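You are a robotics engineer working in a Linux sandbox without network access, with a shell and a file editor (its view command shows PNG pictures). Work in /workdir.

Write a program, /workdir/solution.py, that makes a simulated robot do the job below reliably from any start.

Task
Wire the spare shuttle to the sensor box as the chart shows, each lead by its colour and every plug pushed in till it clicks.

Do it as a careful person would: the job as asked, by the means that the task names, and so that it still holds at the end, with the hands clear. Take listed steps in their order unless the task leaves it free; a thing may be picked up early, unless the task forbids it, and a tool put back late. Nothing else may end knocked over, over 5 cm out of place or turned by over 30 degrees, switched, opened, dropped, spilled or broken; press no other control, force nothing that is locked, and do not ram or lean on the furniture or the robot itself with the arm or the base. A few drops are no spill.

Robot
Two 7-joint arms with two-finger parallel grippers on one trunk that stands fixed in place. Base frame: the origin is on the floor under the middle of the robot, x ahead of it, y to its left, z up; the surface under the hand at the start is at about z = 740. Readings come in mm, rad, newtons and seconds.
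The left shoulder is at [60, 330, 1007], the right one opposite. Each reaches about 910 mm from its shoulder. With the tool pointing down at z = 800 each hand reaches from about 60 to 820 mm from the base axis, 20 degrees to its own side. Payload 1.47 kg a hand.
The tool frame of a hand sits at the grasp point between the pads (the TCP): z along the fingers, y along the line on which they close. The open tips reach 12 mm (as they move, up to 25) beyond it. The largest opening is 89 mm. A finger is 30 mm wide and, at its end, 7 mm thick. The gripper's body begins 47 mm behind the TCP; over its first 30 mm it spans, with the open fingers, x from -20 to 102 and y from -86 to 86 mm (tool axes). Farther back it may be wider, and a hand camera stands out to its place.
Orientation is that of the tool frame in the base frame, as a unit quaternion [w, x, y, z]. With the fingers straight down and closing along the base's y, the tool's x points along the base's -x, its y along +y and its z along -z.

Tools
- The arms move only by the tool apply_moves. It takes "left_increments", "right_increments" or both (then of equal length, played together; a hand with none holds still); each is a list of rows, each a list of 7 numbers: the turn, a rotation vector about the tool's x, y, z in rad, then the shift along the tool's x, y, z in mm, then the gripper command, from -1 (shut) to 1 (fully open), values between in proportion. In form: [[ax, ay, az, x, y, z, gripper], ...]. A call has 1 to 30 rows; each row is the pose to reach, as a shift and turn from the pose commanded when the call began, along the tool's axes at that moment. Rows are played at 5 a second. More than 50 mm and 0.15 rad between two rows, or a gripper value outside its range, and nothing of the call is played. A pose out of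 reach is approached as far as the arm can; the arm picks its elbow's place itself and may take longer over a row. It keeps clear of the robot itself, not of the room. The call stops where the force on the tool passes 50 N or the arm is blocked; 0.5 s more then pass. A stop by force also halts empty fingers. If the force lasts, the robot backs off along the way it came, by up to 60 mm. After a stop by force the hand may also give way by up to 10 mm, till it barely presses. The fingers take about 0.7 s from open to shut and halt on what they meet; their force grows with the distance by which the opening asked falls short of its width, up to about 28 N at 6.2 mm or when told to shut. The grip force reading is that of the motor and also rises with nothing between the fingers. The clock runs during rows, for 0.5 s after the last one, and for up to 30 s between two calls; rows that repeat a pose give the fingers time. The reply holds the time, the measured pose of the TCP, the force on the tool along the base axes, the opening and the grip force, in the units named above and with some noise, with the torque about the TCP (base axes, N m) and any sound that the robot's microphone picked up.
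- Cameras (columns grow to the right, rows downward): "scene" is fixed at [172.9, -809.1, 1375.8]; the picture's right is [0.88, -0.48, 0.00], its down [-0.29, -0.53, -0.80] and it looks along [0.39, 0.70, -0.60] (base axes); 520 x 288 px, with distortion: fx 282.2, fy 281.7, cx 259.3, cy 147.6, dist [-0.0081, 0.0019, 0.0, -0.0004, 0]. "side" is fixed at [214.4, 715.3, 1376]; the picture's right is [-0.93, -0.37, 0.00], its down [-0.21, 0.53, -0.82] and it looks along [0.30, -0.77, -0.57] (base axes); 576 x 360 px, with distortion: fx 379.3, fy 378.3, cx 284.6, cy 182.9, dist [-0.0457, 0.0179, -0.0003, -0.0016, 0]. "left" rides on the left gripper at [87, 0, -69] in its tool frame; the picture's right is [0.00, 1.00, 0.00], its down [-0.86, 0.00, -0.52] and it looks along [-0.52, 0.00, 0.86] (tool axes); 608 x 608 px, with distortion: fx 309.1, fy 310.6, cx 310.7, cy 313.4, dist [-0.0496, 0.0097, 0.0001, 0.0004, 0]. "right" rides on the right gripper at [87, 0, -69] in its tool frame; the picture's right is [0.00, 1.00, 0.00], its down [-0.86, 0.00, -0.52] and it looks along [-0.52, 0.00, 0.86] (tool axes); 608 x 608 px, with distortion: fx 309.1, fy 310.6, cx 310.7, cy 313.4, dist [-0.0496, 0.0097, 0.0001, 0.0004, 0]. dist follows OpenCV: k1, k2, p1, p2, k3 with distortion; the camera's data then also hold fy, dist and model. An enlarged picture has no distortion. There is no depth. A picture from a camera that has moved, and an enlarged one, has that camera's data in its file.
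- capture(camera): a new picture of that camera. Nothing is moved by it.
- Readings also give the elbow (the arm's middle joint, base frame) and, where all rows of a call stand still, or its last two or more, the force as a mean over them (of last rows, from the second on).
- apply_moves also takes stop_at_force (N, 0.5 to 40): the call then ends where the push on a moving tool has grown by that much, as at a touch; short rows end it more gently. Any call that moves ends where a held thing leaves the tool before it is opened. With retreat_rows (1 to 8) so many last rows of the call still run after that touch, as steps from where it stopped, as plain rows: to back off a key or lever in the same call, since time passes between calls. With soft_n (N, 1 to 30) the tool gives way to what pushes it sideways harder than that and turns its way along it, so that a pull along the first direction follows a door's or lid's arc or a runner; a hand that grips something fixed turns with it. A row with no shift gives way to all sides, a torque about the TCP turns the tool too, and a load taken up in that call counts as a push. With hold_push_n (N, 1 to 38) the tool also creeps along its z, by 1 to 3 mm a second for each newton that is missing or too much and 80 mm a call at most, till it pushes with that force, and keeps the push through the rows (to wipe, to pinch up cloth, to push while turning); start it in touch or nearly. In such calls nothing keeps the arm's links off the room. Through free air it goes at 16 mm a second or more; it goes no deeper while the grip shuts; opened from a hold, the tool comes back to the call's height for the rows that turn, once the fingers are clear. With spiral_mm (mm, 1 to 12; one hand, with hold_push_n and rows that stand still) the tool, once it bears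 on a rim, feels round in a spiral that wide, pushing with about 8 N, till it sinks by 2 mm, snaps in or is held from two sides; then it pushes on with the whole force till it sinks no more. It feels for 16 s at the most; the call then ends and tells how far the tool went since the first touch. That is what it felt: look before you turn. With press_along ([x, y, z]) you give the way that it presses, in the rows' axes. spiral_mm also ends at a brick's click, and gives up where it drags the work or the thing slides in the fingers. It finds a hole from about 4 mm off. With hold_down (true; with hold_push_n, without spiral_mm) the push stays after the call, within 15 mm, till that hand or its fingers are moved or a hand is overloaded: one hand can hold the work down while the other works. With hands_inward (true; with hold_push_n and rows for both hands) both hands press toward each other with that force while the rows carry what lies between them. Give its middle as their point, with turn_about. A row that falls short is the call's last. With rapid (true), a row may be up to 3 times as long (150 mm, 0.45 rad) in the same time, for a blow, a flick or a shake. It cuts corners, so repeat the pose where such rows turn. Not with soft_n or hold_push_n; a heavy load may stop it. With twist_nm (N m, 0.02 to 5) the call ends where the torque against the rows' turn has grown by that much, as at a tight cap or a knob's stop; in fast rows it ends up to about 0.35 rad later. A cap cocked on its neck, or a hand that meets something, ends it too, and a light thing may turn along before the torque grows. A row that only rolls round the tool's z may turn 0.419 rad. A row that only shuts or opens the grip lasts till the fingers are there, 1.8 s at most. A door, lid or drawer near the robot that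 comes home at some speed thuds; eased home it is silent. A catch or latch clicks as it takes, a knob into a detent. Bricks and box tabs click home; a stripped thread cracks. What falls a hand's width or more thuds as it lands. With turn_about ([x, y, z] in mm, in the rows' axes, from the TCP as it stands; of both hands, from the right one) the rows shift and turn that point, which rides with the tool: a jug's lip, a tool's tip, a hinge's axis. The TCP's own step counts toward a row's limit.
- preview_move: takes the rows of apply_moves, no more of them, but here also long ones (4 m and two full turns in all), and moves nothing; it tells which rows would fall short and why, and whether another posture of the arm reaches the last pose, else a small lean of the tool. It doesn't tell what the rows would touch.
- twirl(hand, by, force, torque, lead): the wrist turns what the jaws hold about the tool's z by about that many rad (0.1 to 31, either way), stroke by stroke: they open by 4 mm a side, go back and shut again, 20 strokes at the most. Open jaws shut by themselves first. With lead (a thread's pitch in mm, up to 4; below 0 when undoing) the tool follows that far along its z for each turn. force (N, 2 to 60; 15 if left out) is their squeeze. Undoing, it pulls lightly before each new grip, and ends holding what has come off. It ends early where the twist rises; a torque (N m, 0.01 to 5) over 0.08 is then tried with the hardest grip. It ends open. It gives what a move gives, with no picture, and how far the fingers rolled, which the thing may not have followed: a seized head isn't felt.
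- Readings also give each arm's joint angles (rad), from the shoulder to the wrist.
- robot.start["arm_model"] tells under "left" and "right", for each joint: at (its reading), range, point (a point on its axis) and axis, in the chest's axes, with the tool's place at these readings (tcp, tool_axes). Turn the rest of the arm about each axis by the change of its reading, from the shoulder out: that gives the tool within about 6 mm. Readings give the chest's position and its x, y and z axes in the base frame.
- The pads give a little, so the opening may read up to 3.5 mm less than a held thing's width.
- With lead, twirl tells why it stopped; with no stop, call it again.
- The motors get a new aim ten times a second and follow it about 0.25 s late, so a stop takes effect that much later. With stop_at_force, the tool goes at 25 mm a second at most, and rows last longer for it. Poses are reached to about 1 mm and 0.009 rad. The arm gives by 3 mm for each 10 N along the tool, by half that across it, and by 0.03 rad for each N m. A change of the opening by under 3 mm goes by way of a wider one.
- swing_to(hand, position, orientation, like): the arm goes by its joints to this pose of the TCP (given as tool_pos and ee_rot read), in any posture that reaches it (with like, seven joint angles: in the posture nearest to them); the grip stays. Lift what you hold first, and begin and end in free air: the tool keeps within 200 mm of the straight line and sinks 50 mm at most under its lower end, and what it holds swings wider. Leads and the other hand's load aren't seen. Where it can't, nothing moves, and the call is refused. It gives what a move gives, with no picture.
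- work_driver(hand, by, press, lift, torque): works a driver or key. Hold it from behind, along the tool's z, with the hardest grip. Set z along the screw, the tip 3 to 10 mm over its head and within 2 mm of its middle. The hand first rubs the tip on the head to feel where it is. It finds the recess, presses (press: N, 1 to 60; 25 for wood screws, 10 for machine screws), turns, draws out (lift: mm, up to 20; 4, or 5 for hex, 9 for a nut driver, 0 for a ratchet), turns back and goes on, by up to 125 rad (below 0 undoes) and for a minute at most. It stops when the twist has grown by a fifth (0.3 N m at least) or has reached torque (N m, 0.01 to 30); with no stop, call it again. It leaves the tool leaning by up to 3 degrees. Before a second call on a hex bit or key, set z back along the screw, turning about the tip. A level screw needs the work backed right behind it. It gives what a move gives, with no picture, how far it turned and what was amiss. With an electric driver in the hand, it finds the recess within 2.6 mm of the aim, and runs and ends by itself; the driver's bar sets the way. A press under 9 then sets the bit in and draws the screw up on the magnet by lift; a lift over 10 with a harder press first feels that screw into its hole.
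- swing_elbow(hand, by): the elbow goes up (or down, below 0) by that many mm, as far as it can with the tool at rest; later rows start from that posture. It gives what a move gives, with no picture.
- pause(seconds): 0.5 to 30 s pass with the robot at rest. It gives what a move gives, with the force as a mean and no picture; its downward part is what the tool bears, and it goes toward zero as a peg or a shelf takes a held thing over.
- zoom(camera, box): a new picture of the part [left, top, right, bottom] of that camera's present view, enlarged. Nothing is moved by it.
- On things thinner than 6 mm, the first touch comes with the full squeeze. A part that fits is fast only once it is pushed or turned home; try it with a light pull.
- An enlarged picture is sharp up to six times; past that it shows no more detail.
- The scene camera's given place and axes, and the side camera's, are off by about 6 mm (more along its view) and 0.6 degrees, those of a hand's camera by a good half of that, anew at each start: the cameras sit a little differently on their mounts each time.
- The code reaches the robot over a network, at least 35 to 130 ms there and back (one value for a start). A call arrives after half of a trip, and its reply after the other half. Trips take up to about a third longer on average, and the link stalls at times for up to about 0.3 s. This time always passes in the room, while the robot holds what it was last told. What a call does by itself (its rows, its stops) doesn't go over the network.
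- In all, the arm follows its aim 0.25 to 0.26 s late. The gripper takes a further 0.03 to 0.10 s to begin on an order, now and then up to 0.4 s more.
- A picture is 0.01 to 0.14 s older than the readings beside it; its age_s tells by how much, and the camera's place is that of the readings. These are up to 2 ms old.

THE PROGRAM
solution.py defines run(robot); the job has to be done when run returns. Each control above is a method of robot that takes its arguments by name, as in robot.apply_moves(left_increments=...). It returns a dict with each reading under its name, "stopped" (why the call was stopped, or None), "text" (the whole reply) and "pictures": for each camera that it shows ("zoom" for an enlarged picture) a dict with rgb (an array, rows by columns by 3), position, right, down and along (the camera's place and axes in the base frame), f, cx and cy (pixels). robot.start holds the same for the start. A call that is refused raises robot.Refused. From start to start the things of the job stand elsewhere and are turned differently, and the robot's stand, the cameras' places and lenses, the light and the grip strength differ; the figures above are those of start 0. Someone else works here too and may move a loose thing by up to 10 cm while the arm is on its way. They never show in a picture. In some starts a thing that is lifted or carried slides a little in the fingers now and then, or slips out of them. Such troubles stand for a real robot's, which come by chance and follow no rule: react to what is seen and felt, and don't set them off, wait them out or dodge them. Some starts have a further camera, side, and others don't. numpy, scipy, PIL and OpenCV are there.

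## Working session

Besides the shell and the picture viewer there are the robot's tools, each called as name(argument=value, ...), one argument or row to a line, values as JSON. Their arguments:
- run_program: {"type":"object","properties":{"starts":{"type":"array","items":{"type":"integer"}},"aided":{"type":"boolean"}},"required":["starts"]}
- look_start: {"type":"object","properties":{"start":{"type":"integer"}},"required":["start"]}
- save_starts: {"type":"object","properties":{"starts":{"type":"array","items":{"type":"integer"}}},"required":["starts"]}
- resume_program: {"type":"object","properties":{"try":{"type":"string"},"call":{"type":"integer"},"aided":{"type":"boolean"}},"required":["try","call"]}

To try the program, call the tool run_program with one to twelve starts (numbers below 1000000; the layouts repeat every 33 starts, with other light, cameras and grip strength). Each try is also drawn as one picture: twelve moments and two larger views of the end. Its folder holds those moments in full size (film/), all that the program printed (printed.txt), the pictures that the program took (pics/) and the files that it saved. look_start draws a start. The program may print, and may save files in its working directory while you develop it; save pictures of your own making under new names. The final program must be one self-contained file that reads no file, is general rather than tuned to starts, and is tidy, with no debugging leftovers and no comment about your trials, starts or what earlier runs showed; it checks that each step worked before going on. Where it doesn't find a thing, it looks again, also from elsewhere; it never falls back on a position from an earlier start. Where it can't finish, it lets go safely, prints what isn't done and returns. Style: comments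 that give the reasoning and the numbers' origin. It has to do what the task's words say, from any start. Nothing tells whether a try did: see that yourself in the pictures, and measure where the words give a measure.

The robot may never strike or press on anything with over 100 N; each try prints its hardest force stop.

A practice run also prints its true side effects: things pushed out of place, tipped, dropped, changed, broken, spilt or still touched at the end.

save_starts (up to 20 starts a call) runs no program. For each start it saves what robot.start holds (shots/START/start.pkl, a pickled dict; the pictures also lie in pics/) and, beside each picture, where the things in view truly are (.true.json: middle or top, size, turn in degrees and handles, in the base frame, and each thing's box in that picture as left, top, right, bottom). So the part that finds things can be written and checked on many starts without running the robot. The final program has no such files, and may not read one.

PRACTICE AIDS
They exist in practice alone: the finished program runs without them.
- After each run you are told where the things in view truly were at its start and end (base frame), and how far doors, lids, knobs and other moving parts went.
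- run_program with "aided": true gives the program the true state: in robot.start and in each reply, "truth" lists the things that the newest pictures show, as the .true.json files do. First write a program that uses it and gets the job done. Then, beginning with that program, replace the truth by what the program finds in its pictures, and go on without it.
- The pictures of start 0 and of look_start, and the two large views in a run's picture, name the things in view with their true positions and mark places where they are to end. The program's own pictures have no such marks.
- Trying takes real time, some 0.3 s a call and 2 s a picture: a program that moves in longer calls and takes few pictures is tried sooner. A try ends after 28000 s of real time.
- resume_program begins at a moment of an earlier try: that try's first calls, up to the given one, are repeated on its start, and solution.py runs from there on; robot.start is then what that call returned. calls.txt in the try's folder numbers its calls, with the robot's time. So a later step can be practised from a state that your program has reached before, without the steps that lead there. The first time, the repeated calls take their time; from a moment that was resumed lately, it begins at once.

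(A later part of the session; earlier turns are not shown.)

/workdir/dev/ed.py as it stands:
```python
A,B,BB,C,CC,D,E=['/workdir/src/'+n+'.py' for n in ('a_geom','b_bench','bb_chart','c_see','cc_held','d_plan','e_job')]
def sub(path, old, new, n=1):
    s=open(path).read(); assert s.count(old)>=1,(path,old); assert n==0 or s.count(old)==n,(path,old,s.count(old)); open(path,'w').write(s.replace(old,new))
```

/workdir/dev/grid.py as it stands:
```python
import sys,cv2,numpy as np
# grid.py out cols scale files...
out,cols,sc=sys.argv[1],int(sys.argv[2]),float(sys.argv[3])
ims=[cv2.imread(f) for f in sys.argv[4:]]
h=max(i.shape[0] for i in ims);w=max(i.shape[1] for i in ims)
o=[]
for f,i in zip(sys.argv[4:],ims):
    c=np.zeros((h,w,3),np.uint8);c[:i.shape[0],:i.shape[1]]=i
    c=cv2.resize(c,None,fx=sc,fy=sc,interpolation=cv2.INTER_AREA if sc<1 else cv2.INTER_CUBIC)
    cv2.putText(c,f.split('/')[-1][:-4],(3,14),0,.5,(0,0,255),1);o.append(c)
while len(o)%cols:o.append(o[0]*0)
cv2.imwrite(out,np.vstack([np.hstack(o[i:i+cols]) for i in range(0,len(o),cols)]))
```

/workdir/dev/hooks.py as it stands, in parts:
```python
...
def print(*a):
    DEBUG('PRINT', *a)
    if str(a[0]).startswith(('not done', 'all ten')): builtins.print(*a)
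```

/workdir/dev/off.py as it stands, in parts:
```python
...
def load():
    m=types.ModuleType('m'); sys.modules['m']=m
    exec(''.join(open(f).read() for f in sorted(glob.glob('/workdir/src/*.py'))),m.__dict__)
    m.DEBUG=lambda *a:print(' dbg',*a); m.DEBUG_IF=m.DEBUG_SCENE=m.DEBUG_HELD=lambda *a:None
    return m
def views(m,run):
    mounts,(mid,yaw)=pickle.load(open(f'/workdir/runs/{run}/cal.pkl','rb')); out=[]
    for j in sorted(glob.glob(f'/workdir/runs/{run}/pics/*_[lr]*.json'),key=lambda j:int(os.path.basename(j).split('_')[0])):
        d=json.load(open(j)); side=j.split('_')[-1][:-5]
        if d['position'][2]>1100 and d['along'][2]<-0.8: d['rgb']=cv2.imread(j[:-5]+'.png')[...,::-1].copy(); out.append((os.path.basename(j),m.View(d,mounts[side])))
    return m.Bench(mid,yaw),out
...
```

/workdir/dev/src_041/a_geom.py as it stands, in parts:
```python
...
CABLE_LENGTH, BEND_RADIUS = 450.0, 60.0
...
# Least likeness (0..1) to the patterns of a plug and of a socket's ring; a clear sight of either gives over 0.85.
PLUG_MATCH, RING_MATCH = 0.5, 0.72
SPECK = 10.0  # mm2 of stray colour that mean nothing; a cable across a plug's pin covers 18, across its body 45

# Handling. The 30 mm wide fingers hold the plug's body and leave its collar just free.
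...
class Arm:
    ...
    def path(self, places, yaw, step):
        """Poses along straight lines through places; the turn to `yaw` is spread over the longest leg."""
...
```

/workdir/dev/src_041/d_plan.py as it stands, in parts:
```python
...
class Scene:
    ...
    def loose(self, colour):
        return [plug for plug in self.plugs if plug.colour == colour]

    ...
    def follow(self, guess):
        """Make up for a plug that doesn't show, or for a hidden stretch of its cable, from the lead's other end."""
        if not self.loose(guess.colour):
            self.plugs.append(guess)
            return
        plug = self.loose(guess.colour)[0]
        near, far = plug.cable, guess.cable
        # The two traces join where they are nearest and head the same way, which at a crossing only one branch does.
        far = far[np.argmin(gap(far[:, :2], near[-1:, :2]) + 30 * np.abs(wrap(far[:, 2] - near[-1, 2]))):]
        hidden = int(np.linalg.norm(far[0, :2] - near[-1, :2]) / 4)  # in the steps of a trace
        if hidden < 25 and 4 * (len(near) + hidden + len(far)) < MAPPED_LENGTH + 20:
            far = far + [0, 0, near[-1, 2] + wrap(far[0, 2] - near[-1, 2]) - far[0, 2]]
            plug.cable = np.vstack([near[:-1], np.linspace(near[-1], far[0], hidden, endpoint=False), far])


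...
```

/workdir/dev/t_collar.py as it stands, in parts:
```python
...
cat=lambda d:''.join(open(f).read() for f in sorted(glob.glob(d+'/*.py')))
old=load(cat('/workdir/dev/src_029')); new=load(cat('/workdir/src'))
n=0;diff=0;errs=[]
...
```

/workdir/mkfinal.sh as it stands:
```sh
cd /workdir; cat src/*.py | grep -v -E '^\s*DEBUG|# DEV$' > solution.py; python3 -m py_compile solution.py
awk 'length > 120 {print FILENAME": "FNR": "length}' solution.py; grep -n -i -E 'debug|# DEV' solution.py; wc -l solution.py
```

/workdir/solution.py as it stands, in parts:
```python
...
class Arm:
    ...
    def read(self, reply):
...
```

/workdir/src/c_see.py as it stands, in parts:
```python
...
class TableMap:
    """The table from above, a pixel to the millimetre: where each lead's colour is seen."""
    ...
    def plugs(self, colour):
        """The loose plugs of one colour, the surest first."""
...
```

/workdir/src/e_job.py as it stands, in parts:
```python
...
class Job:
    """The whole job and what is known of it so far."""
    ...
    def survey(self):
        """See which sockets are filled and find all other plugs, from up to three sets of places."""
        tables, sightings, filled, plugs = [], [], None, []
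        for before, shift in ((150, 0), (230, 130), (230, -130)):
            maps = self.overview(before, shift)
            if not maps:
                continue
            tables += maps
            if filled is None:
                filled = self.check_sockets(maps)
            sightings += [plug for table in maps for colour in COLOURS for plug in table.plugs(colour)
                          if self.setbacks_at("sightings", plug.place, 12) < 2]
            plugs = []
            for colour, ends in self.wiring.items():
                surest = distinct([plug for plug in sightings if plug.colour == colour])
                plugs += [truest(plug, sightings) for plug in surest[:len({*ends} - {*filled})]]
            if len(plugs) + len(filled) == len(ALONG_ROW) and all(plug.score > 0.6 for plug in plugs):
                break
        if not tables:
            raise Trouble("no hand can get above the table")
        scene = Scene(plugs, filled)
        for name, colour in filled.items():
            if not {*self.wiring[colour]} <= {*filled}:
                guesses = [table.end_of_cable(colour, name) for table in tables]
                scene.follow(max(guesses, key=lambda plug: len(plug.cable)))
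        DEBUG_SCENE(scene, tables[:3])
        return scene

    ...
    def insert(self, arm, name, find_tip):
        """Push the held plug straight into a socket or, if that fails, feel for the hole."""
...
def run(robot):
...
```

View /workdir/runs/041_start118/film.png

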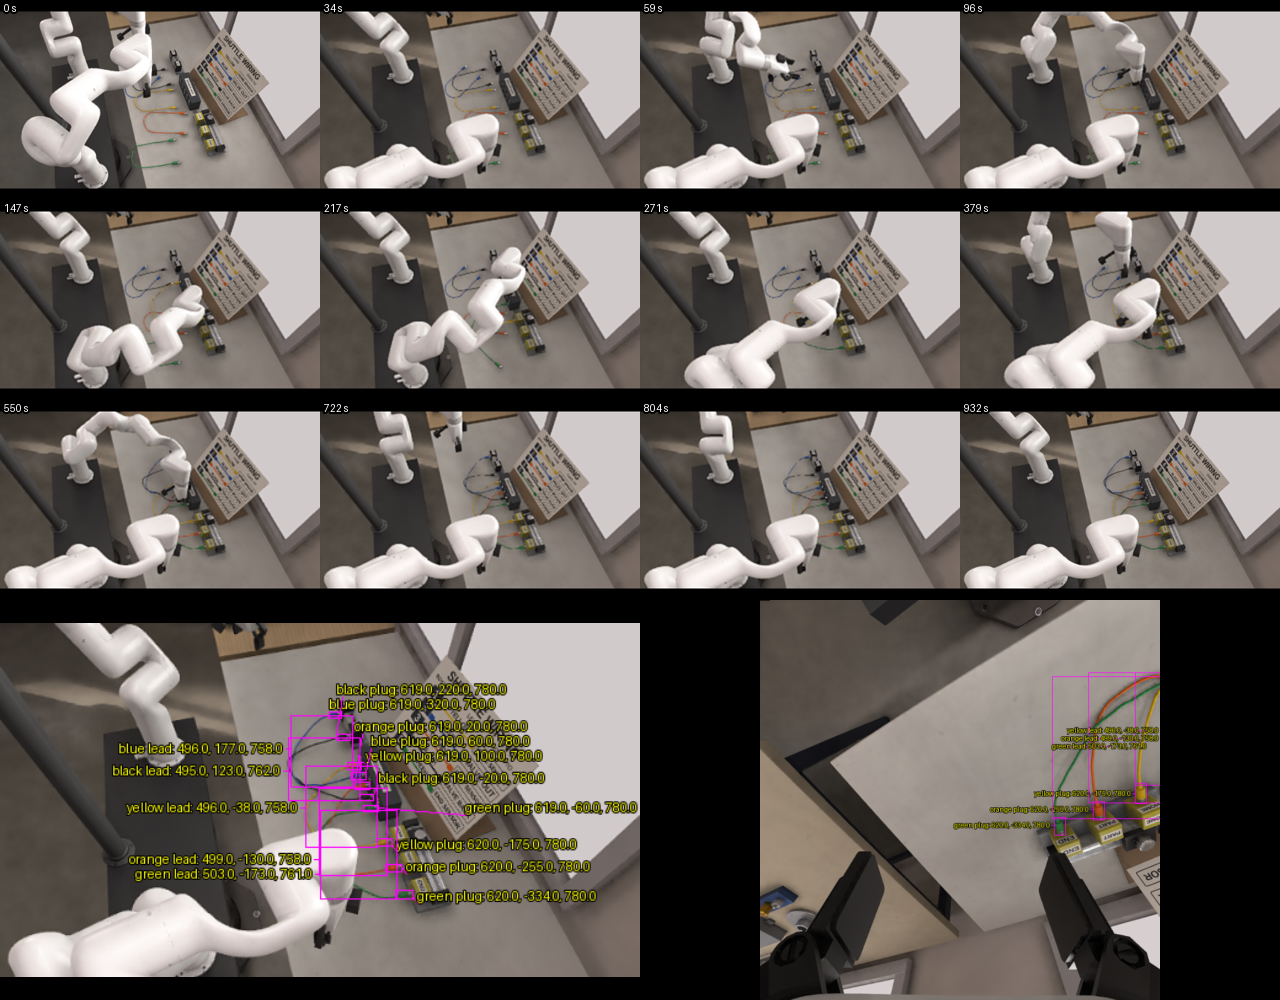

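```bash
cd /workdir && awk -F'[][ ]' '$2>=385' runs/041_start118/log.txt | grep -v "harms\|TROUBLE" | sed "s/SCENE \[[^]]*\]/SCENE/" | cut -c1-130 | head -50; echo; awk -F'[][ ]' '$2>=385 && $2<=470' runs/041_start120/log.txt | grep -v "harms\|TROUBLE" | sed "s/SCENE \[[^]]*\]/SCENE/" | cut -c1-130; ls runs/041_start118/map* | wc -l; python3 dev/grid.py /tmp/g.png 2 1.0 $(ls runs/041_start118/map*.jpg | tail -8)
```

```text
[387 t631] descend 0.5 [0.2 0.8] True
[389 t634] cable width 3.5 18 set()
[390 t639] carry [ 1.4  0.7 -0.8] 3.5 False 
[420 t680] SCENE [('bla', 0.57)] 1
[420 t680] STEP black VALVE BACK [349.3 721.8] 1.4 0.57 ('left', 1, 0.7) 24 2
[424 t687] close [349.3 721.8] 1.4 False 0.42 7.03 0.0
[424 t687] PRINT the black plug is no longer where it was seen; looking again
[451 t719] SCENE [('bla', 0.52)] 1
[451 t719] STEP black VALVE BACK [348.5 721.6] 2.5 0.52 ('left', 1, 0.7) 16 4
[455 t726] close [348.5 721.6] 2.5 False 0.13 1.62 0.0
[455 t726] PRINT the black plug is no longer where it was seen; looking again
[482 t758] SCENE [('bla', 0.55)] 1
[482 t758] STEP black VALVE BACK [595.8 722. ] -0.0 0.55 ('left', 1, 0.7) 16 4
[486 t765] close [595.8 722. ] -0.0 False 0.5 2.15 0.0
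[486 t765] PRINT the black plug is no longer where it was seen; looking again
[513 t797] SCENE [('bla', 0.52)] 1
[513 t797] STEP black VALVE BACK [592.8 722.1] 4.0 0.52 ('left', 1, 0.7) 16 4
[517 t805] close [592.8 722.1] 4.0 False 0.0 0.02 0.0
[517 t805] PRINT the black plug is no longer where it was seen; looking again
[544 t840] SCENE [('bla', 0.0)] 1
[544 t840] plans 12 2.15
[544 t840] pull black 12 [577.7 198.8] -6.9 [461.  176.1] 0.18 left 0
[548 t847] cable [577.8 199.4  -0.2] [0. 0. 0. 0. 0. 0.]
[552 t854] descend 0.4 [0.5 0.9] True
[554 t856] cable width 3.8 18 set()
[555 t863] carry [-0.5  0.5  1.2] 3.8 False 
[567 t880] SCENE [] 1
[567 t880] STEP black VALVE BACK [557.2 231.8] 2.53 1.0 ('left', 0, 0.7) 16 4
[571 t885] close [556.4 231.7] 1.0 1.0 0.0 0.0 0.0
[575 t892] descend 0.1 [-0.   0.7] True
[578 t894] held 14.7 0.8 1.08 [] -1
[579 t901] carry [ 0.3 -1.5 -0.8] 14.7 False 
[580 t901] held 14.7 0.6 1.06 [] -1
[586 t909] push False [10.4 -0.3  0.1] snap
[597 t927] SCENE [] 0
[599 t932] PRINT all ten plugs are in

[392 t664] SCENE [] 2
[392 t664] STEP blue 2 [416.7 221.4] -31.57 0.92 ('left', 0, 0.7) 24 2
[396 t669] close [417.  222.5] -31.2 0.95 0.07 43.4 0.0
[400 t676] descend 4.3 [0.6 0.7] False
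[402 t678] held 15.0 0.9 0.78 [] -1
[403 t689] carry [-0.8  0.6 -0.8] 15.0 False 
[404 t689] held 15.0 2.6 0.65 [] -1
[410 t697] push False [ 5.2 -0.4 -0.1] 
[412 t700] held 15.0 0.7 0.64 [] -1
[418 t722] push True [ 4.1 -2.2  5.8] 
[420 t735] carry [-0.1  1.3  1.1] 15.0 False 
[421 t737] PRINT the plug did not click into 2; looking again
[433 t756] SCENE [] 2
[433 t756] plans 9 0.57
[433 t756] pull blue 9 [366.2 234.6] -11.75 [297.8 249.4] -12.18 left 0
[437 t762] cable [366.2 234.4  -0.2] [10.1  0.   0.   0.   0.   0. ]
[441 t769] descend 0.2 [ 0.2 -0.1] True
[443 t772] cable width 4.1 18 set()
[444 t777] carry [-0.8  0.6  0.7] 4.1 False 
[456 t798] SCENE [] 2
[456 t798] STEP blue 2 [349.1 236.9] -13.3 1.0 ('left', 0, 0.7) 24 2
[460 t804] close [350.6 237.5] -12.8 1.0 0.0 0.0 0.0
[464 t811] descend 0.2 [-0.1 -0.2] True
[467 t813] held 14.9 0.3 1.19 [] -1
[468 t827] carry [-0.6  1.2 -2.5] 14.9 False 
[469 t827] held 14.9 0.4 1.03 [] -1
19
```

View /tmp/g.png

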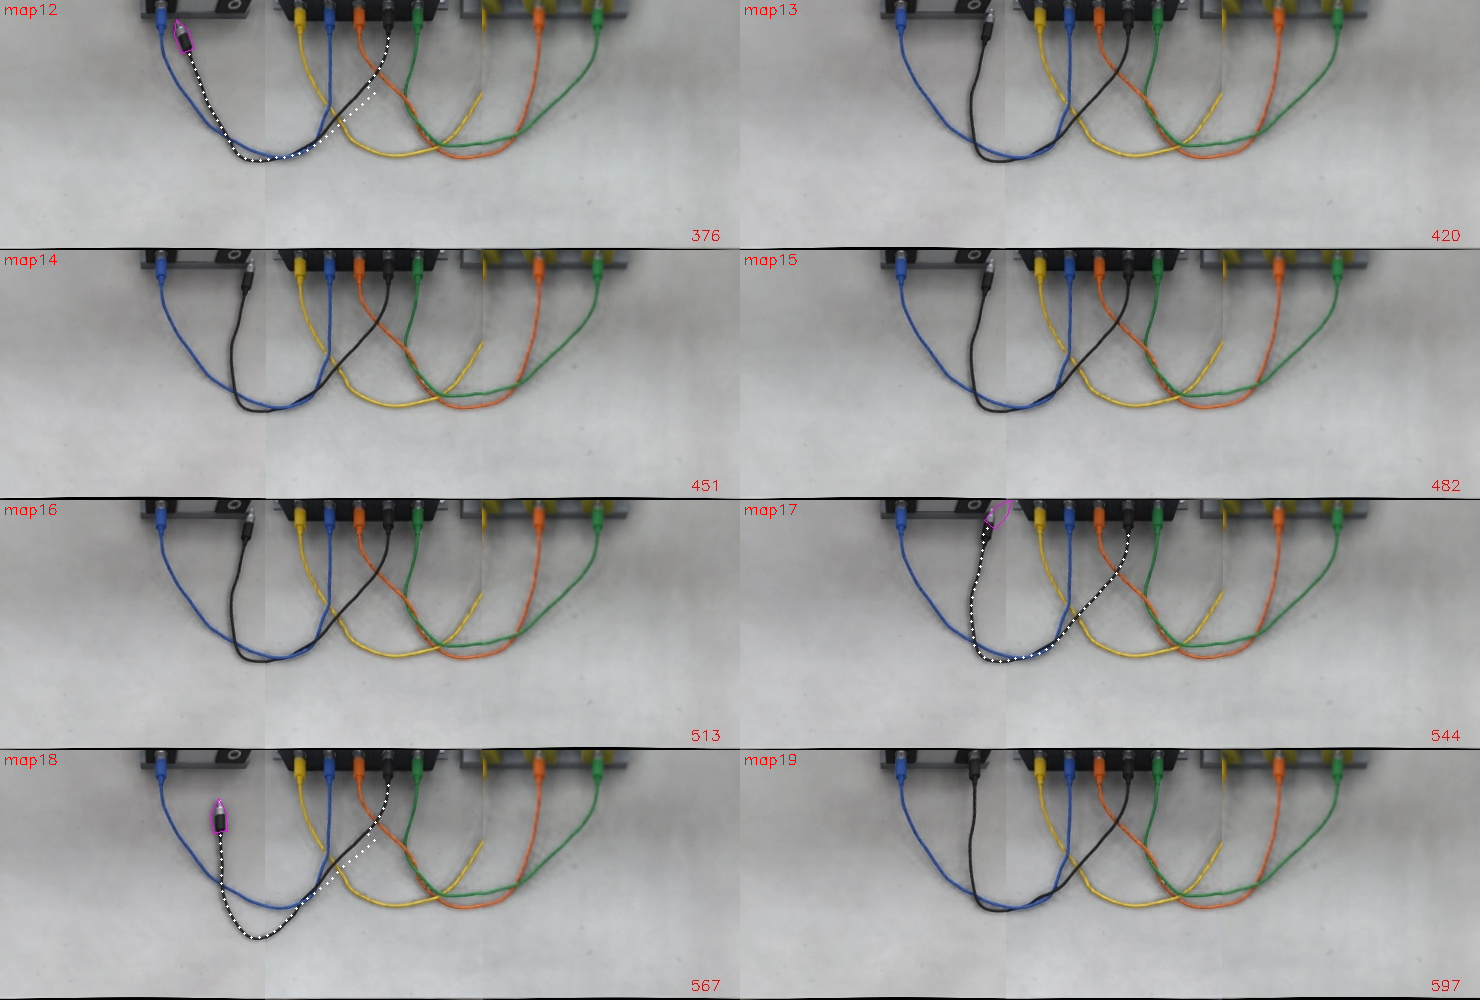

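```bash
cd /workdir && cat > /tmp/e8.py <<'EOF'
import sys,re; sys.path.insert(0,'/workdir/dev')
from ed import *
sub(A, '''PLUG_MATCH, RING_MATCH = 0.5, 0.72
''', '''PLUG_MATCH, RING_MATCH = 0.5, 0.72
FAINT = 0.6  # up to this likeness a plug may be just a dark patch
''')
sub(E, "all(plug.score > 0.6 for plug in plugs)", "all(plug.score > FAINT for plug in plugs)")
sub(D, '''        if not self.loose(guess.colour):
            self.plugs.append(guess)
''', '''        # A faint sighting is false if the cable shows in nearly its whole length and ends somewhere else.
        if 4 * len(guess.cable) > CABLE_LENGTH - 50:
            self.plugs = [plug for plug in self.plugs if plug.colour != guess.colour or plug.score > FAINT
                          or np.linalg.norm(plug.place - guess.place) < 100]
        if not self.loose(guess.colour):
            self.plugs.append(guess)
''')
EOF
python3 /tmp/e8.py && cd dev && cat > t4.py <<'EOF'
from off import *
m=load(); run='041_start118'
bench,vs=views(m,run); names=[n for n,_ in vs]; print(names[-56:])
s=int(run.split('start')[-1])
robot=types.SimpleNamespace(start=pickle.load(open(f'/workdir/shots/{s%33}/start.pkl','rb')))
for first in (-51,-42,-33):
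    J=m.Job(robot); J.bench=bench
    J.wiring=dict(yellow=("1","HOME SENSOR"),blue=("2","VALVE OUT"),orange=("3","PART SENSOR"),black=("4","VALVE BACK"),green=("5","END SENSOR"))
    J.colour_of={n:c for c,e in J.wiring.items() for n in e}; J.clicked=set(m.ALONG_ROW)-{'VALVE BACK'}
    sets=[[m.TableMap(v,bench,v.place+70*bench.inward,(220,330)) for _,v in vs[first+3*k:first+3*k+3]] for k in range(3)]
    print(names[first], [(q.place,round(float(q.score),2)) for ms in sets for t in ms for q in t.plugs('black')])
    it=iter(sets); J.overview=lambda *a:next(it)
    scene=J.survey(); print('  ->',[(p.colour,p.place,p.score,len(p.cable)) for p in scene.plugs])
EOF
python3 t4.py | cut -c1-1000
```

```text
['391_right.json', '394_left.json', '416_left.json', '419_right.json', '422_left.json', '443_left.json', '446_right.json', '449_left.json', '452_right.json', '455_left.json', '458_left.json', '461_right.json', '464_left.json', '467_right.json', '475_left.json', '478_right.json', '481_left.json', '484_left.json', '487_right.json', '490_left.json', '493_left.json', '496_right.json', '499_right.json', '507_left.json', '510_right.json', '513_left.json', '516_left.json', '519_right.json', '522_left.json', '525_left.json', '528_right.json', '531_right.json', '539_left.json', '542_right.json', '545_left.json', '548_left.json', '551_right.json', '554_left.json', '557_left.json', '560_right.json', '563_right.json', '571_left.json', '574_right.json', '577_left.json', '580_left.json', '583_right.json', '586_left.json', '589_left.json', '592_right.json', '595_right.json', '613_left.json', '616_right.json', '619_left.json', '644_left.json', '647_right.json', '650_left.json']
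443_left.json [(array([349.3, 721.8]), 0.57), (array([592.9, 721.4]), 0.52)]
  -> [('black', array([638.3, 175.1]), 0.0, 130)]
475_left.json [(array([348.5, 721.6]), 0.52)]
  -> [('black', array([638.9, 176.6]), 0.0, 130)]
507_left.json [(array([595.8, 722. ]), 0.55), (array([349., 722.]), 0.51)]
  -> [('black', array([638.5, 175.1]), 0.0, 130)]
```

```bash
cd /workdir && sh mkfinal.sh && python3 - <<'EOF'
import ast,re,collections
s=open('solution.py').read(); t=ast.parse(s)
words=collections.Counter(re.findall(r'[A-Za-z_]\w*',s))
defs=set()
for n in ast.walk(t):
    if isinstance(n,(ast.FunctionDef,ast.ClassDef)): defs.add(n.name)
    elif isinstance(n,ast.Name) and isinstance(n.ctx,ast.Store): defs.add(n.id)
    elif isinstance(n,ast.Attribute) and isinstance(n.ctx,ast.Store): defs.add(n.attr)
    elif isinstance(n,ast.alias): defs.add(n.asname or n.name)
    elif isinstance(n,ast.arg): defs.add(n.arg)
print('defined, never used:',[d for d in defs if words[d]<2])
import builtins
print('used, never defined:',{n.id for n in ast.walk(t) if isinstance(n,ast.Name) and isinstance(n.ctx,ast.Load)}-defs-set(dir(builtins))-{'trouble'})
print([l.strip() for l in s.splitlines() if 'print(' in l])
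EOF
grep -n -i -E "start [0-9]|trial|earlier|pickle|truth|imwrite|[^_a-z]open\(" solution.py; sha256sum solution.py; cp solution.py dev/sol_042.py; rm -rf dev/src_042; cp -r src dev/src_042; sed -n '/^class Scene/,/^class Surroundings/p' solution.py
```

```text
1468 solution.py
defined, never used: []
used, never defined: set()
['print("chart:", ", ".join(f"{colour} {port} - {name}" for colour, (port, name) in wiring.items()))', 'print(trouble)', 'print(trouble)', 'print(f"{trouble}; looking again")', 'print(trouble)', 'print("not done: no plug in " + ", ".join(missing))', 'print("not done: a plug may have come loose in " + ", ".join(sorted(job.doubtful)))', 'print("all ten plugs are in")']
4bdaf28ec425edc3d150d9a39b615bf17619d49266e93de7d73e5f80567942d7  solution.py
class Scene:
    """What a survey shows: the loose plugs, and the colour in each socket that is filled."""
    plugs: list
    filled: dict

    def loose(self, colour):
        return [plug for plug in self.plugs if plug.colour == colour]

    def anchor(self, colour):
        """The socket that holds one end of a lead, if any does."""
        return next((name for name, other in self.filled.items() if other == colour), None)

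    def follow(self, guess):
        """Make up for a plug that doesn't show, or for a hidden stretch of its cable, from the lead's other end."""
        # A faint sighting is false if the cable shows in nearly its whole length and ends somewhere else.
        if 4 * len(guess.cable) > CABLE_LENGTH - 50:
            self.plugs = [plug for plug in self.plugs if plug.colour != guess.colour or plug.score > FAINT
                          or np.linalg.norm(plug.place - guess.place) < 100]
        if not self.loose(guess.colour):
            self.plugs.append(guess)
            return
        plug = self.loose(guess.colour)[0]
        near, far = plug.cable, guess.cable
        # The two traces join where they are nearest and head the same way, which at a crossing only one branch does.
        far = far[np.argmin(gap(far[:, :2], near[-1:, :2]) + 30 * np.abs(wrap(far[:, 2] - near[-1, 2]))):]
        hidden = int(np.linalg.norm(far[0, :2] - near[-1, :2]) / 4)  # in the steps of a trace
        if hidden < 25 and 4 * (len(near) + hidden + len(far)) < MAPPED_LENGTH + 20:
            far = far + [0, 0, near[-1, 2] + wrap(far[0, 2] - near[-1, 2]) - far[0, 2]]
            plug.cable = np.vstack([near[:-1], np.linspace(near[-1], far[0], hidden, endpoint=False), far])


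@dataclass
class Care:
    """How choosy a step is."""
    berth: float  # how far off tall things have to be
    stray: float  # the hindrance on a plug that is put up with
    cost: float  # that of the dearest pull
    neighbours: float = 1.0  # how much other cables on the table count against a grip on a cable


# At first the fingers have to be clear of everything. Failing that, tall things need only be beyond their inner
# edges and a cable may lie across the plug's pin or tail. Last, almost any pull will do, even with a second
# cable in the fingers: a wired one springs back afterwards, and so the two get apart.
CHOOSY, LENIENT, LAST_RESORT = Care(24, SPECK, 2), Care(16, 3 * SPECK, 4), Care(16, 3 * SPECK, 15, 0.1)


class Surroundings:
```

run_program(
  starts=[128,129,130,131,132,133,134,135,136,137,138,139],
)

```text
start 128: the program ran to its end; ended at 812 s after 476 calls; force stops 0; side effects: none; picture: runs/042_start128/film.png
truly, at the start (base frame, mm): yellow lead middle [301.0, -37.0, 744.0]; yellow plug middle [394.0, 85.0, 748.0], turned -60.0 degrees; yellow plug middle [453.0, -29.0, 747.0], turned -63.0 degrees; blue lead middle [287.0, 431.0, 743.0]; blue plug middle [439.0, 426.0, 747.0], turned -117.0 degrees; blue plug middle [381.0, 312.0, 747.0], turned -117.0 degrees; orange lead middle [278.0, -132.0, 743.0]; orange plug middle [418.0, -74.0, 748.0], turned -93.0 degrees; orange plug middle [414.0, -202.0, 747.0], turned -92.0 degrees; black lead middle [343.0, 118.0, 743.0]; black plug middle [480.0, 185.0, 747.0], turned -89.0 degrees; black plug middle [483.0, 57.0, 747.0], turned -89.0 degrees; green lead middle [273.0, -364.0, 743.0]; green plug middle [409.0, -294.0, 747.0], turned -88.0 degrees;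 green plug middle [414.0, -422.0, 747.0], turned -88.0 degrees
truly, at the end (base frame, mm): yellow lead middle [396.0, -37.0, 757.0]; yellow plug middle [519.0, 100.0, 780.0], turned -90.0 degrees; yellow plug middle [519.0, -175.0, 780.0], turned -90.0 degrees; blue lead middle [394.0, 189.0, 759.0]; blue plug middle [520.0, 320.0, 780.0], turned -90.0 degrees; blue plug middle [519.0, 60.0, 780.0], turned -90.0 degrees; orange lead middle [398.0, -113.0, 760.0]; orange plug middle [519.0, 20.0, 780.0], turned -90.0 degrees; orange plug middle [519.0, -255.0, 780.0], turned -90.0 degrees; black lead middle [392.0, 99.0, 757.0]; black plug middle [519.0, 220.0, 780.0], turned -90.0 degrees; black plug middle [519.0, -20.0, 780.0], turned -90.0 degrees; green lead middle [396.0, -196.0, 758.0]; green plug middle [519.0, -60.0, 780.0], turned -90.0 degrees; green plug middle [519.0, -335.0, 780.0], turned -90.0 degrees
chart: yellow 1 - HOME SENSOR, blue 2 - VALVE OUT, orange 3 - PART SENSOR, black 4 - VALVE BACK, green 5 - END SENSOR
all ten plugs are in

start 129: the program ran to its end; ended at 941 s after 551 calls; force stops 0; side effects: none; picture: runs/042_start129/film.png
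truly, at the start (base frame, mm): yellow lead middle [381.0, -78.0, 744.0]; yellow plug middle [519.0, -26.0, 747.0], turned -100.0 degrees; yellow plug middle [516.0, -156.0, 747.0], turned -94.0 degrees; blue lead middle [299.0, 341.0, 743.0]; blue plug middle [448.0, 313.0, 747.0], turned -126.0 degrees; blue plug middle [374.0, 209.0, 747.0], turned -126.0 degrees; orange lead middle [303.0, -75.0, 745.0]; orange plug middle [452.0, -109.0, 748.0], turned -123.0 degrees; orange plug middle [373.0, -207.0, 747.0], turned -129.0 degrees; black lead middle [395.0, -21.0, 743.0]; black plug middle [526.0, 56.0, 747.0], turned -85.0 degrees; black plug middle [539.0, -71.0, 747.0], turned -84.0 degrees; green lead middle [340.0, -325.0, 743.0]; green plug middle [480.0, -267.0, 747.0], turned -92.0 degrees; green plug middle [475.0, -395.0, 747.0], turned -92.0 degrees; wiring chart middle [785.0, -29.0, 899.0], turned -83.0 degrees
truly, at the end (base frame, mm): yellow lead middle [447.0, -140.0, 757.0]; yellow plug middle [569.0, 0.0, 780.0], turned -90.0 degrees; yellow plug middle [570.0, -275.0, 780.0], turned -90.0 degrees; blue lead middle [444.0, 88.0, 759.0]; blue plug middle [569.0, 220.0, 780.0], turned -90.0 degrees; blue plug middle [570.0, -40.0, 780.0], turned -90.0 degrees; orange lead middle [446.0, -220.0, 757.0]; orange plug middle [570.0, -80.0, 780.0], turned -90.0 degrees; orange plug middle [569.0, -355.0, 779.0], turned -90.0 degrees; black lead middle [441.0, 0.0, 758.0]; black plug middle [569.0, 120.0, 780.0], turned -90.0 degrees; black plug middle [570.0, -120.0, 780.0], turned -90.0 degrees; green lead middle [446.0, -299.0, 759.0]; green plug middle [570.0, -160.0, 780.0], turned -90.0 degrees; green plug middle [570.0, -435.0, 780.0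], turned -90.0 degrees
chart: yellow 1 - HOME SENSOR, blue 2 - VALVE OUT, orange 3 - PART SENSOR, black 4 - VALVE BACK, green 5 - END SENSOR
all ten plugs are in

start 130: the program ran to its end; ended at 688 s after 405 calls; force stops 0; side effects: none; picture: runs/042_start130/film.png
truly, at the start (base frame, mm): yellow lead middle [439.0, 24.0, 745.0]; yellow plug middle [595.0, 81.0, 747.0], turned -112.0 degrees; yellow plug middle [547.0, -38.0, 747.0], turned -112.0 degrees; blue lead middle [412.0, 238.0, 745.0]; blue plug middle [530.0, 330.0, 747.0], turned -74.0 degrees; blue plug middle [564.0, 206.0, 747.0], turned -84.0 degrees; orange lead middle [328.0, -108.0, 742.0]; orange plug middle [415.0, 19.0, 748.0], turned -59.0 degrees; orange plug middle [478.0, -93.0, 747.0], turned -60.0 degrees; black lead middle [428.0, 135.0, 743.0]; black plug middle [578.0, 149.0, 747.0], turned -110.0 degrees; black plug middle [539.0, 29.0, 747.0], turned -108.0 degrees; green lead middle [338.0, -290.0, 743.0]; green plug middle [413.0, -158.0, 747.0], turned -55.0 degrees; green plug middle [487.0, -263.0, 747.0], turned -55.0 degrees
truly, at the end (base frame, mm): yellow lead middle [501.0, -57.0, 759.0]; yellow plug middle [619.0, 100.0, 780.0], turned -90.0 degrees; yellow plug middle [620.0, -175.0, 780.0], turned -90.0 degrees; blue lead middle [494.0, 188.0, 759.0]; blue plug middle [619.0, 320.0, 780.0], turned -90.0 degrees; blue plug middle [619.0, 60.0, 780.0], turned -90.0 degrees; orange lead middle [496.0, -118.0, 759.0]; orange plug middle [619.0, 20.0, 780.0], turned -90.0 degrees; orange plug middle [620.0, -255.0, 780.0], turned -90.0 degrees; black lead middle [491.0, 105.0, 759.0]; black plug middle [619.0, 220.0, 780.0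], turned -90.0 degrees; black plug middle [620.0, -20.0, 780.0], turned -90.0 degrees; green lead middle [496.0, -197.0, 759.0]; green plug middle [620.0, -60.0, 780.0], turned -90.0 degrees; green plug middle [620.0, -335.0, 780.0], turned -90.0 degrees
chart: yellow 1 - HOME SENSOR, blue 2 - VALVE OUT, orange 3 - PART SENSOR, black 4 - VALVE BACK, green 5 - END SENSOR
all ten plugs are in

start 131: the program ran to its end; ended at 742 s after 431 calls; force stops 0; side effects: none; picture: runs/042_start131/film.png
truly, at the start (base frame, mm): yellow lead middle [390.0, -46.0, 743.0]; yellow plug middle [538.0, -11.0, 747.0], turned -103.0 degrees; yellow plug middle [511.0, -136.0, 747.0], turned -103.0 degrees; blue lead middle [343.0, 429.0, 743.0]; blue plug middle [495.0, 423.0, 747.0], turned -117.0 degrees; blue plug middle [437.0, 309.0, 747.0], turned -117.0 degrees; orange lead middle [313.0, -132.0, 744.0]; orange plug middle [460.0, -84.0, 747.0], turned -96.0 degrees; orange plug middle [440.0, -210.0, 747.0], turned -99.0 degrees; black lead middle [299.0, 67.0, 744.0]; black plug middle [420.0, 152.0, 747.0], turned -81.0 degrees; black plug middle [451.0, 22.0, 748.0], turned -84.0 degrees; green lead middle [390.0, -283.0, 743.0]; green plug middle [541.0, -274.0, 747.0], turned -111.0 degrees; green plug middle [495.0, -394.0, 747.0], turned -111.0 degrees; wiring chart middle [780.0, 107.0, 899.0], turned -91.0 degrees
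truly, at the end (base frame, mm): yellow lead middle [447.0, -38.0, 756.0]; yellow plug middle [569.0, 100.0, 780.0], turned -90.0 degrees; yellow plug middle [570.0, -175.0, 780.0], turned -90.0 degrees; blue lead middle [444.0, 188.0, 759.0]; blue plug middle [569.0, 320.0, 780.0], turned -90.0 degrees; blue plug middle [569.0, 60.0, 780.0], turned -90.0 degrees; orange lead middle [448.0, -129.0, 760.0]; orange plug middle [569.0, 20.0, 780.0], turned -89.0 degrees; orange plug middle [570.0, -255.0, 780.0], turned -90.0 degrees; black lead middle [444.0, 109.0, 758.0]; black plug middle [569.0, 220.0, 780.0], turned -90.0 degrees; black plug middle [569.0, -20.0, 780.0], turned -90.0 degrees; green lead middle [456.0, -170.0, 760.0]; green plug middle [569.0, -60.0, 780.0], turned -90.0 degrees; green plug middle [570.0, -335.0, 780.0], turned -90.0 degrees
chart: yellow 1 - HOME SENSOR, blue 2 - VALVE OUT, orange 3 - PART SENSOR, black 4 - VALVE BACK, green 5 - END SENSOR
all ten plugs are in

start 132: the program ran to its end; ended at 659 s after 379 calls; force stops 0; side effects: none; picture: runs/042_start132/film.png
truly, at the start (base frame, mm): yellow lead middle [442.0, -60.0, 743.0]; yellow plug middle [586.0, -12.0, 747.0], turned -97.0 degrees; yellow plug middle [571.0, -139.0, 747.0], turned -97.0 degrees; blue lead middle [457.0, 321.0, 743.0]; blue plug middle [601.0, 369.0, 747.0], turned -96.0 degrees; blue plug middle [587.0, 242.0, 747.0], turned -96.0 degrees; orange lead middle [430.0, -321.0, 743.0]; orange plug middle [500.0, -186.0, 747.0], turned -53.0 degrees; orange plug middle [578.0, -288.0, 747.0], turned -53.0 degrees; black lead middle [348.0, -1.0, 740.0]; black plug middle [480.0, 69.0, 747.0], turned -90.0 degrees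; black plug middle [490.0, -58.0, 747.0], turned -87.0 degrees; green lead middle [370.0, -481.0, 741.0]; green plug middle [460.0, -357.0, 748.0], turned -61.0 degrees; green plug middle [521.0, -470.0, 747.0], turned -61.0 degrees
truly, at the end (base frame, mm): yellow lead middle [546.0, -135.0, 758.0]; yellow plug middle [669.0, 0.0, 779.0], turned -90.0 degrees; yellow plug middle [670.0, -275.0, 780.0], turned -90.0 degrees; blue lead middle [544.0, 88.0, 757.0]; blue plug middle [669.0, 220.0, 779.0], turned -90.0 degrees; blue plug middle [670.0, -40.0, 780.0], turned -90.0 degrees; orange lead middle [546.0, -218.0, 759.0]; orange plug middle [669.0, -80.0, 780.0], turned -90.0 degrees; orange plug middle [670.0, -355.0, 780.0], turned -90.0 degrees; black lead middle [541.0, -3.0, 757.0]; black plug middle [669.0, 120.0, 780.0], turned -90.0 degrees; black plug middle [669.0, -120.0, 779.0], turned -90.0 degrees; green lead middle [546.0, -299.0, 758.0]; green plug middle [669.0, -160.0, 780.0], turned -90.0 degrees; green plug middle [670.0, -435.0, 780.0], turned -90.0 degrees
chart: yellow 1 - HOME SENSOR, blue 2 - VALVE OUT, orange 3 - PART SENSOR, black 4 - VALVE BACK, green 5 - END SENSOR
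all ten plugs are in

start 133: the program ran to its end; ended at 748 s after 433 calls; force stops 0; side effects: none; picture: runs/042_start133/film.png
truly, at the start (base frame, mm): yellow lead middle [458.0, 103.0, 743.0]; yellow plug middle [608.0, 126.0, 747.0], turned -106.0 degrees; yellow plug middle [572.0, 3.0, 747.0], turned -106.0 degrees; blue lead middle [491.0, 417.0, 743.0]; blue plug middle [631.0, 477.0, 747.0], turned -92.0 degrees; blue plug middle [627.0, 349.0, 747.0], turned -92.0 degrees; orange lead middle [491.0, 50.0, 744.0]; orange plug middle [643.0, 39.0, 747.0], turned -119.0 degrees; orange plug middle [580.0, -72.0, 747.0], turned -119.0 degrees; black lead middle [407.0, 280.0, 743.0]; black plug middle [556.0, 310.0, 747.0], turned -104.0 degrees; black plug middle [526.0, 186.0, 747.0], turned -104.0 degrees; green lead middle [387.0, -331.0, 743.0]; green plug middle [484.0, -215.0, 747.0], turned -65.0 degrees; green plug middle [539.0, -330.0, 747.0], turned -65.0 degrees
truly, at the end (base frame, mm): yellow lead middle [546.0, 14.0, 757.0]; yellow plug middle [669.0, 150.0, 780.0], turned -90.0 degrees; yellow plug middle [669.0, -125.0, 780.0], turned -90.0 degrees; blue lead middle [544.0, 239.0, 759.0]; blue plug middle [669.0, 370.0, 780.0], turned -90.0 degrees; blue plug middle [669.0, 110.0, 780.0], turned -90.0 degrees; orange lead middle [546.0, -70.0, 758.0]; orange plug middle [669.0, 70.0, 780.0], turned -89.0 degrees; orange plug middle [669.0, -205.0, 780.0], turned -90.0 degrees; black lead middle [541.0, 146.0, 759.0]; black plug middle [669.0, 270.0, 780.0], turned -90.0 degrees; black plug middle [669.0, 30.0, 780.0], turned -90.0 degrees; green lead middle [546.0, -146.0, 759.0]; green plug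 middle [669.0, -10.0, 780.0], turned -90.0 degrees; green plug middle [669.0, -285.0, 780.0], turned -90.0 degrees
chart: yellow 1 - HOME SENSOR, blue 2 - VALVE OUT, orange 3 - PART SENSOR, black 4 - VALVE BACK, green 5 - END SENSOR
all ten plugs are in

start 134: the program ran to its end; ended at 879 s after 504 calls; force stops 0; side effects: none; picture: runs/042_start134/film.png
truly, at the start (base frame, mm): yellow lead middle [469.0, 7.0, 744.0]; yellow plug middle [599.0, 84.0, 747.0], turned -84.0 degrees; yellow plug middle [613.0, -43.0, 747.0], turned -84.0 degrees; blue lead middle [356.0, 418.0, 740.0]; blue plug middle [502.0, 455.0, 747.0], turned -100.0 degrees; blue plug middle [480.0, 336.0, 747.0], turned -97.0 degrees; orange lead middle [452.0, -93.0, 743.0]; orange plug middle [556.0, 19.0, 747.0], turned -68.0 degrees; orange plug middle [604.0, -100.0, 747.0], turned -68.0 degrees; black lead middle [481.0, 249.0, 743.0]; black plug middle [599.0, 346.0, 747.0], turned -76.0 degrees; black plug middle [631.0, 222.0, 747.0], turned -76.0 degrees; green lead middle [449.0, -240.0, 743.0]; green plug middle [581.0, -164.0, 747.0], turned -85.0 degrees; green plug middle [593.0, -291.0, 747.0], turned -85.0 degrees
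truly, at the end (base frame, mm): yellow lead middle [546.0, 59.0, 759.0]; yellow plug middle [669.0, 200.0, 780.0], turned -90.0 degrees; yellow plug middle [669.0, -75.0, 780.0], turned -90.0 degrees; blue lead middle [544.0, 290.0, 757.0]; blue plug middle [669.0, 420.0, 780.0], turned -90.0 degrees; blue plug middle [669.0, 160.0, 780.0], turned -90.0 degrees; orange lead middle [546.0, -14.0, 757.0]; orange plug middle [669.0, 120.0, 780.0], turned -90.0 degrees; orange plug middle [669.0, -155.0, 780.0], turned -90.0 degrees; black lead middle [544.0, 194.0, 759.0]; black plug middle [669.0, 320.0, 780.0], turned -90.0 degrees; black plug middle [669.0, 80.0, 780.0], turned -90.0 degrees; green lead middle [546.0, -98.0, 759.0]; green plug middle [669.0, 40.0, 780.0], turned -90.0 degrees; green plug middle [669.0, -235.0, 780.0], turned -90.0 degrees
chart: yellow 1 - HOME SENSOR, blue 2 - VALVE OUT, orange 3 - PART SENSOR, black 4 - VALVE BACK, green 5 - END SENSOR
all ten plugs are in

start 135: the program ran to its end; ended at 647 s after 378 calls; force stops 0; side effects: none; picture: runs/042_start135/film.png
truly, at the start (base frame, mm): yellow lead middle [448.0, -61.0, 743.0]; yellow plug middle [598.0, -21.0, 747.0], turned -98.0 degrees; yellow plug middle [569.0, -144.0, 748.0], turned -95.0 degrees; blue lead middle [370.0, 200.0, 743.0]; blue plug middle [468.0, 326.0, 747.0], turned -55.0 degrees; blue plug middle [511.0, 213.0, 747.0], turned -60.0 degrees; orange lead middle [467.0, -177.0, 744.0]; orange plug middle [614.0, -212.0, 747.0], turned -126.0 degrees; orange plug middle [537.0, -314.0, 747.0], turned -128.0 degrees; black lead middle [398.0, 76.0, 743.0]; black plug middle [519.0, 134.0, 747.0], turned -93.0 degrees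; black plug middle [551.0, 45.0, 747.0], turned -82.0 degrees; green lead middle [407.0, -461.0, 743.0]; green plug middle [544.0, -395.0, 747.0], turned -89.0 degrees; green plug middle [546.0, -523.0, 747.0], turned -89.0 degrees
truly, at the end (base frame, mm): yellow lead middle [547.0, -141.0, 757.0]; yellow plug middle [669.0, 0.0, 780.0], turned -90.0 degrees; yellow plug middle [670.0, -275.0, 780.0], turned -90.0 degrees; blue lead middle [544.0, 88.0, 759.0]; blue plug middle [669.0, 220.0, 780.0], turned -90.0 degrees; blue plug middle [669.0, -40.0, 780.0], turned -90.0 degrees; orange lead middle [546.0, -217.0, 758.0]; orange plug middle [670.0, -80.0, 780.0], turned -90.0 degrees; orange plug middle [670.0, -355.0, 780.0], turned -90.0 degrees; black lead middle [541.0, -3.0, 758.0]; black plug middle [669.0, 120.0, 779.0], turned -90.0 degrees; black plug middle [670.0, -120.0, 780.0], turned -90.0 degrees; green lead middle [546.0, -295.0, 757.0]; green plug middle [669.0, -160.0, 779.0], turned -89.0 degrees; green plug middle [670.0, -435.0, 780.0], turned -90.0 degrees
chart: yellow 1 - HOME SENSOR, blue 2 - VALVE OUT, orange 3 - PART SENSOR, black 4 - VALVE BACK, green 5 - END SENSOR
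all ten plugs are in

start 136: the program ran to its end; ended at 730 s after 423 calls; force stops 0; side effects: none; picture: runs/042_start136/film.png
truly, at the start (base frame, mm): yellow lead middle [431.0, 258.0, 743.0]; yellow plug middle [581.0, 283.0, 747.0], turned -105.0 degrees; yellow plug middle [547.0, 159.0, 747.0], turned -105.0 degrees; blue lead middle [339.0, 435.0, 743.0]; blue plug middle [487.0, 406.0, 747.0], turned -126.0 degrees; blue plug middle [413.0, 301.0, 748.0], turned -126.0 degrees; orange lead middle [379.0, 25.0, 743.0]; orange plug middle [529.0, 2.0, 747.0], turned -124.0 degrees; orange plug middle [459.0, -104.0, 747.0], turned -124.0 degrees; black lead middle [372.0, 264.0, 744.0]; black plug middle [510.0, 239.0, 747.0], turned -121.0 degrees; black plug middle [444.0, 129.0, 747.0], turned -121.0 degrees; green lead middle [341.0, -230.0, 742.0]; green plug middle [485.0, -184.0, 747.0], turned -97.0 degrees; green plug middle [470.0, -310.0, 747.0], turned -97.0 degrees; wiring chart middle [843.0, 109.0, 899.0], turned -88.0 degrees
truly, at the end (base frame, mm): yellow lead middle [496.0, 66.0, 758.0]; yellow plug middle [619.0, 200.0, 780.0], turned -90.0 degrees; yellow plug middle [619.0, -75.0, 780.0], turned -90.0 degrees; blue lead middle [496.0, 275.0, 760.0]; blue plug middle [619.0, 420.0, 780.0], turned -90.0 degrees; blue plug middle [619.0, 160.0, 780.0], turned -90.0 degrees; orange lead middle [497.0, -16.0, 757.0]; orange plug middle [619.0, 120.0, 780.0], turned -90.0 degrees; orange plug middle [620.0, -155.0, 780.0], turned -90.0 degrees; black lead middle [499.0, 227.0, 761.0]; black plug middle [619.0, 320.0, 780.0], turned -90.0 degrees; black plug middle [619.0, 80.0, 780.0], turned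 -90.0 degrees; green lead middle [496.0, -96.0, 759.0]; green plug middle [619.0, 40.0, 780.0], turned -90.0 degrees; green plug middle [620.0, -235.0, 780.0], turned -90.0 degrees
chart: yellow 1 - HOME SENSOR, blue 2 - VALVE OUT, orange 3 - PART SENSOR, black 4 - VALVE BACK, green 5 - END SENSOR
all ten plugs are in

start 137: the program ran to its end; ended at 696 s after 409 calls; force stops 0; side effects: none; picture: runs/042_start137/film.png
truly, at the start (base frame, mm): yellow lead middle [427.0, -43.0, 744.0]; yellow plug middle [551.0, 24.0, 747.0], turned -86.0 degrees; yellow plug middle [579.0, -88.0, 747.0], turned -85.0 degrees; blue lead middle [401.0, 231.0, 743.0]; blue plug middle [548.0, 270.0, 747.0], turned -100.0 degrees; blue plug middle [525.0, 144.0, 747.0], turned -100.0 degrees; orange lead middle [333.0, -119.0, 742.0]; orange plug middle [443.0, -15.0, 748.0], turned -68.0 degrees; orange plug middle [484.0, -134.0, 747.0], turned -73.0 degrees; black lead middle [358.0, 69.0, 743.0]; black plug middle [450.0, 192.0, 748.0], turned -57.0 degrees; black plug middle [506.0, 82.0, 747.0], turned -60.0 degrees; green lead middle [324.0, -412.0, 742.0]; green plug middle [445.0, -320.0, 747.0], turned -77.0 degrees; green plug middle [473.0, -444.0, 747.0], turned -77.0 degrees
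truly, at the end (base frame, mm): yellow lead middle [497.0, -88.0, 757.0]; yellow plug middle [619.0, 50.0, 780.0], turned -90.0 degrees; yellow plug middle [620.0, -225.0, 780.0], turned -90.0 degrees; blue lead middle [494.0, 142.0, 759.0]; blue plug middle [619.0, 270.0, 780.0], turned -90.0 degrees; blue plug middle [619.0, 10.0, 780.0], turned -90.0 degrees; orange lead middle [499.0, -182.0, 757.0]; orange plug middle [619.0, -30.0, 780.0], turned -90.0 degrees; orange plug middle [620.0, -305.0, 780.0], turned -90.0 degrees; black lead middle [491.0, 47.0, 758.0]; black plug middle [619.0, 170.0, 780.0], turned -90.0 degrees; black plug middle [620.0, -70.0, 780.0], turned -90.0 degrees; green lead middle [499.0, -230.0, 760.0]; green plug middle [620.0, -110.0, 780.0], turned -90.0 degrees; green plug middle [619.0, -385.0, 779.0], turned -90.0 degrees
chart: yellow 1 - HOME SENSOR, blue 2 - VALVE OUT, orange 3 - PART SENSOR, black 4 - VALVE BACK, green 5 - END SENSOR
all ten plugs are in

start 138: the program ran to its end; ended at 758 s after 437 calls; force stops 0; side effects: none; picture: runs/042_start138/film.png
truly, at the start (base frame, mm): yellow lead middle [431.0, 32.0, 743.0]; yellow plug middle [554.0, 121.0, 747.0], turned -79.0 degrees; yellow plug middle [579.0, -4.0, 747.0], turned -79.0 degrees; blue lead middle [405.0, 402.0, 743.0]; blue plug middle [556.0, 383.0, 747.0], turned -122.0 degrees; blue plug middle [488.0, 275.0, 747.0], turned -122.0 degrees; orange lead middle [356.0, -61.0, 744.0]; orange plug middle [475.0, 34.0, 747.0], turned -74.0 degrees; orange plug middle [504.0, -90.0, 747.0], turned -76.0 degrees; black lead middle [350.0, 195.0, 743.0]; black plug middle [501.0, 210.0, 747.0], turned -109.0 degrees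; black plug middle [459.0, 89.0, 747.0], turned -109.0 degrees; green lead middle [314.0, -223.0, 741.0]; green plug middle [464.0, -205.0, 747.0], turned -107.0 degrees; green plug middle [427.0, -325.0, 747.0], turned -107.0 degrees
truly, at the end (base frame, mm): yellow lead middle [497.0, 10.0, 759.0]; yellow plug middle [619.0, 150.0, 780.0], turned -90.0 degrees; yellow plug middle [619.0, -125.0, 780.0], turned -90.0 degrees; blue lead middle [494.0, 241.0, 758.0]; blue plug middle [619.0, 370.0, 780.0], turned -90.0 degrees; blue plug middle [619.0, 110.0, 780.0], turned -90.0 degrees; orange lead middle [497.0, -68.0, 757.0]; orange plug middle [619.0, 70.0, 780.0], turned -90.0 degrees; orange plug middle [619.0, -205.0, 780.0], turned -90.0 degrees; black lead middle [491.0, 147.0, 758.0]; black plug middle [619.0, 270.0, 780.0], turned -90.0 degrees; black plug middle [619.0, 30.0, 780.0], turned -90.0 degrees; green lead middle [496.0, -148.0, 758.0]; green plug middle [619.0, -10.0, 780.0], turned -90.0 degrees; green plug middle [619.0, -285.0, 780.0], turned -90.0 degrees
chart: yellow 1 - HOME SENSOR, blue 2 - VALVE OUT, orange 3 - PART SENSOR, black 4 - VALVE BACK, green 5 - END SENSOR
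all ten plugs are in

start 139: the program ran to its end; ended at 584 s after 356 calls; force stops 0; side effects: none; picture: runs/042_start139/film.png
truly, at the start (base frame, mm): yellow lead middle [318.0, 139.0, 743.0]; yellow plug middle [469.0, 129.0, 747.0], turned -119.0 degrees; yellow plug middle [408.0, 17.0, 747.0], turned -119.0 degrees; blue lead middle [326.0, 370.0, 743.0]; blue plug middle [418.0, 491.0, 747.0], turned -62.0 degrees; blue plug middle [478.0, 378.0, 747.0], turned -62.0 degrees; orange lead middle [299.0, -101.0, 743.0]; orange plug middle [440.0, -45.0, 747.0], turned -93.0 degrees; orange plug middle [433.0, -173.0, 747.0], turned -93.0 degrees; black lead middle [296.0, 216.0, 744.0]; black plug middle [448.0, 218.0, 747.0], turned -114.0 degrees; black plug middle [397.0, 102.0, 747.0], turned -114.0 degrees; green lead middle [300.0, -256.0, 743.0]; green plug middle [452.0, -244.0, 747.0], turned -110.0 degrees; green plug middle [407.0, -364.0, 747.0], turned -110.0 degrees
truly, at the end (base frame, mm): yellow lead middle [396.0, 11.0, 758.0]; yellow plug middle [519.0, 150.0, 780.0], turned -90.0 degrees; yellow plug middle [519.0, -125.0, 780.0], turned -90.0 degrees; blue lead middle [394.0, 238.0, 758.0]; blue plug middle [519.0, 370.0, 780.0], turned -90.0 degrees; blue plug middle [519.0, 110.0, 780.0], turned -90.0 degrees; orange lead middle [396.0, -69.0, 758.0]; orange plug middle [519.0, 70.0, 780.0], turned -90.0 degrees; orange plug middle [519.0, -205.0, 780.0], turned -90.0 degrees; black lead middle [391.0, 151.0, 757.0]; black plug middle [519.0, 270.0, 780.0], turned -90.0 degrees; black plug middle [519.0, 30.0, 780.0], turned -90.0 degrees; green lead middle [396.0, -146.0, 759.0]; green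 plug middle [519.0, -10.0, 780.0], turned -90.0 degrees; green plug middle [519.0, -285.0, 780.0], turned -90.0 degrees
chart: yellow 1 - HOME SENSOR, blue 2 - VALVE OUT, orange 3 - PART SENSOR, black 4 - VALVE BACK, green 5 - END SENSOR
all ten plugs are in
```

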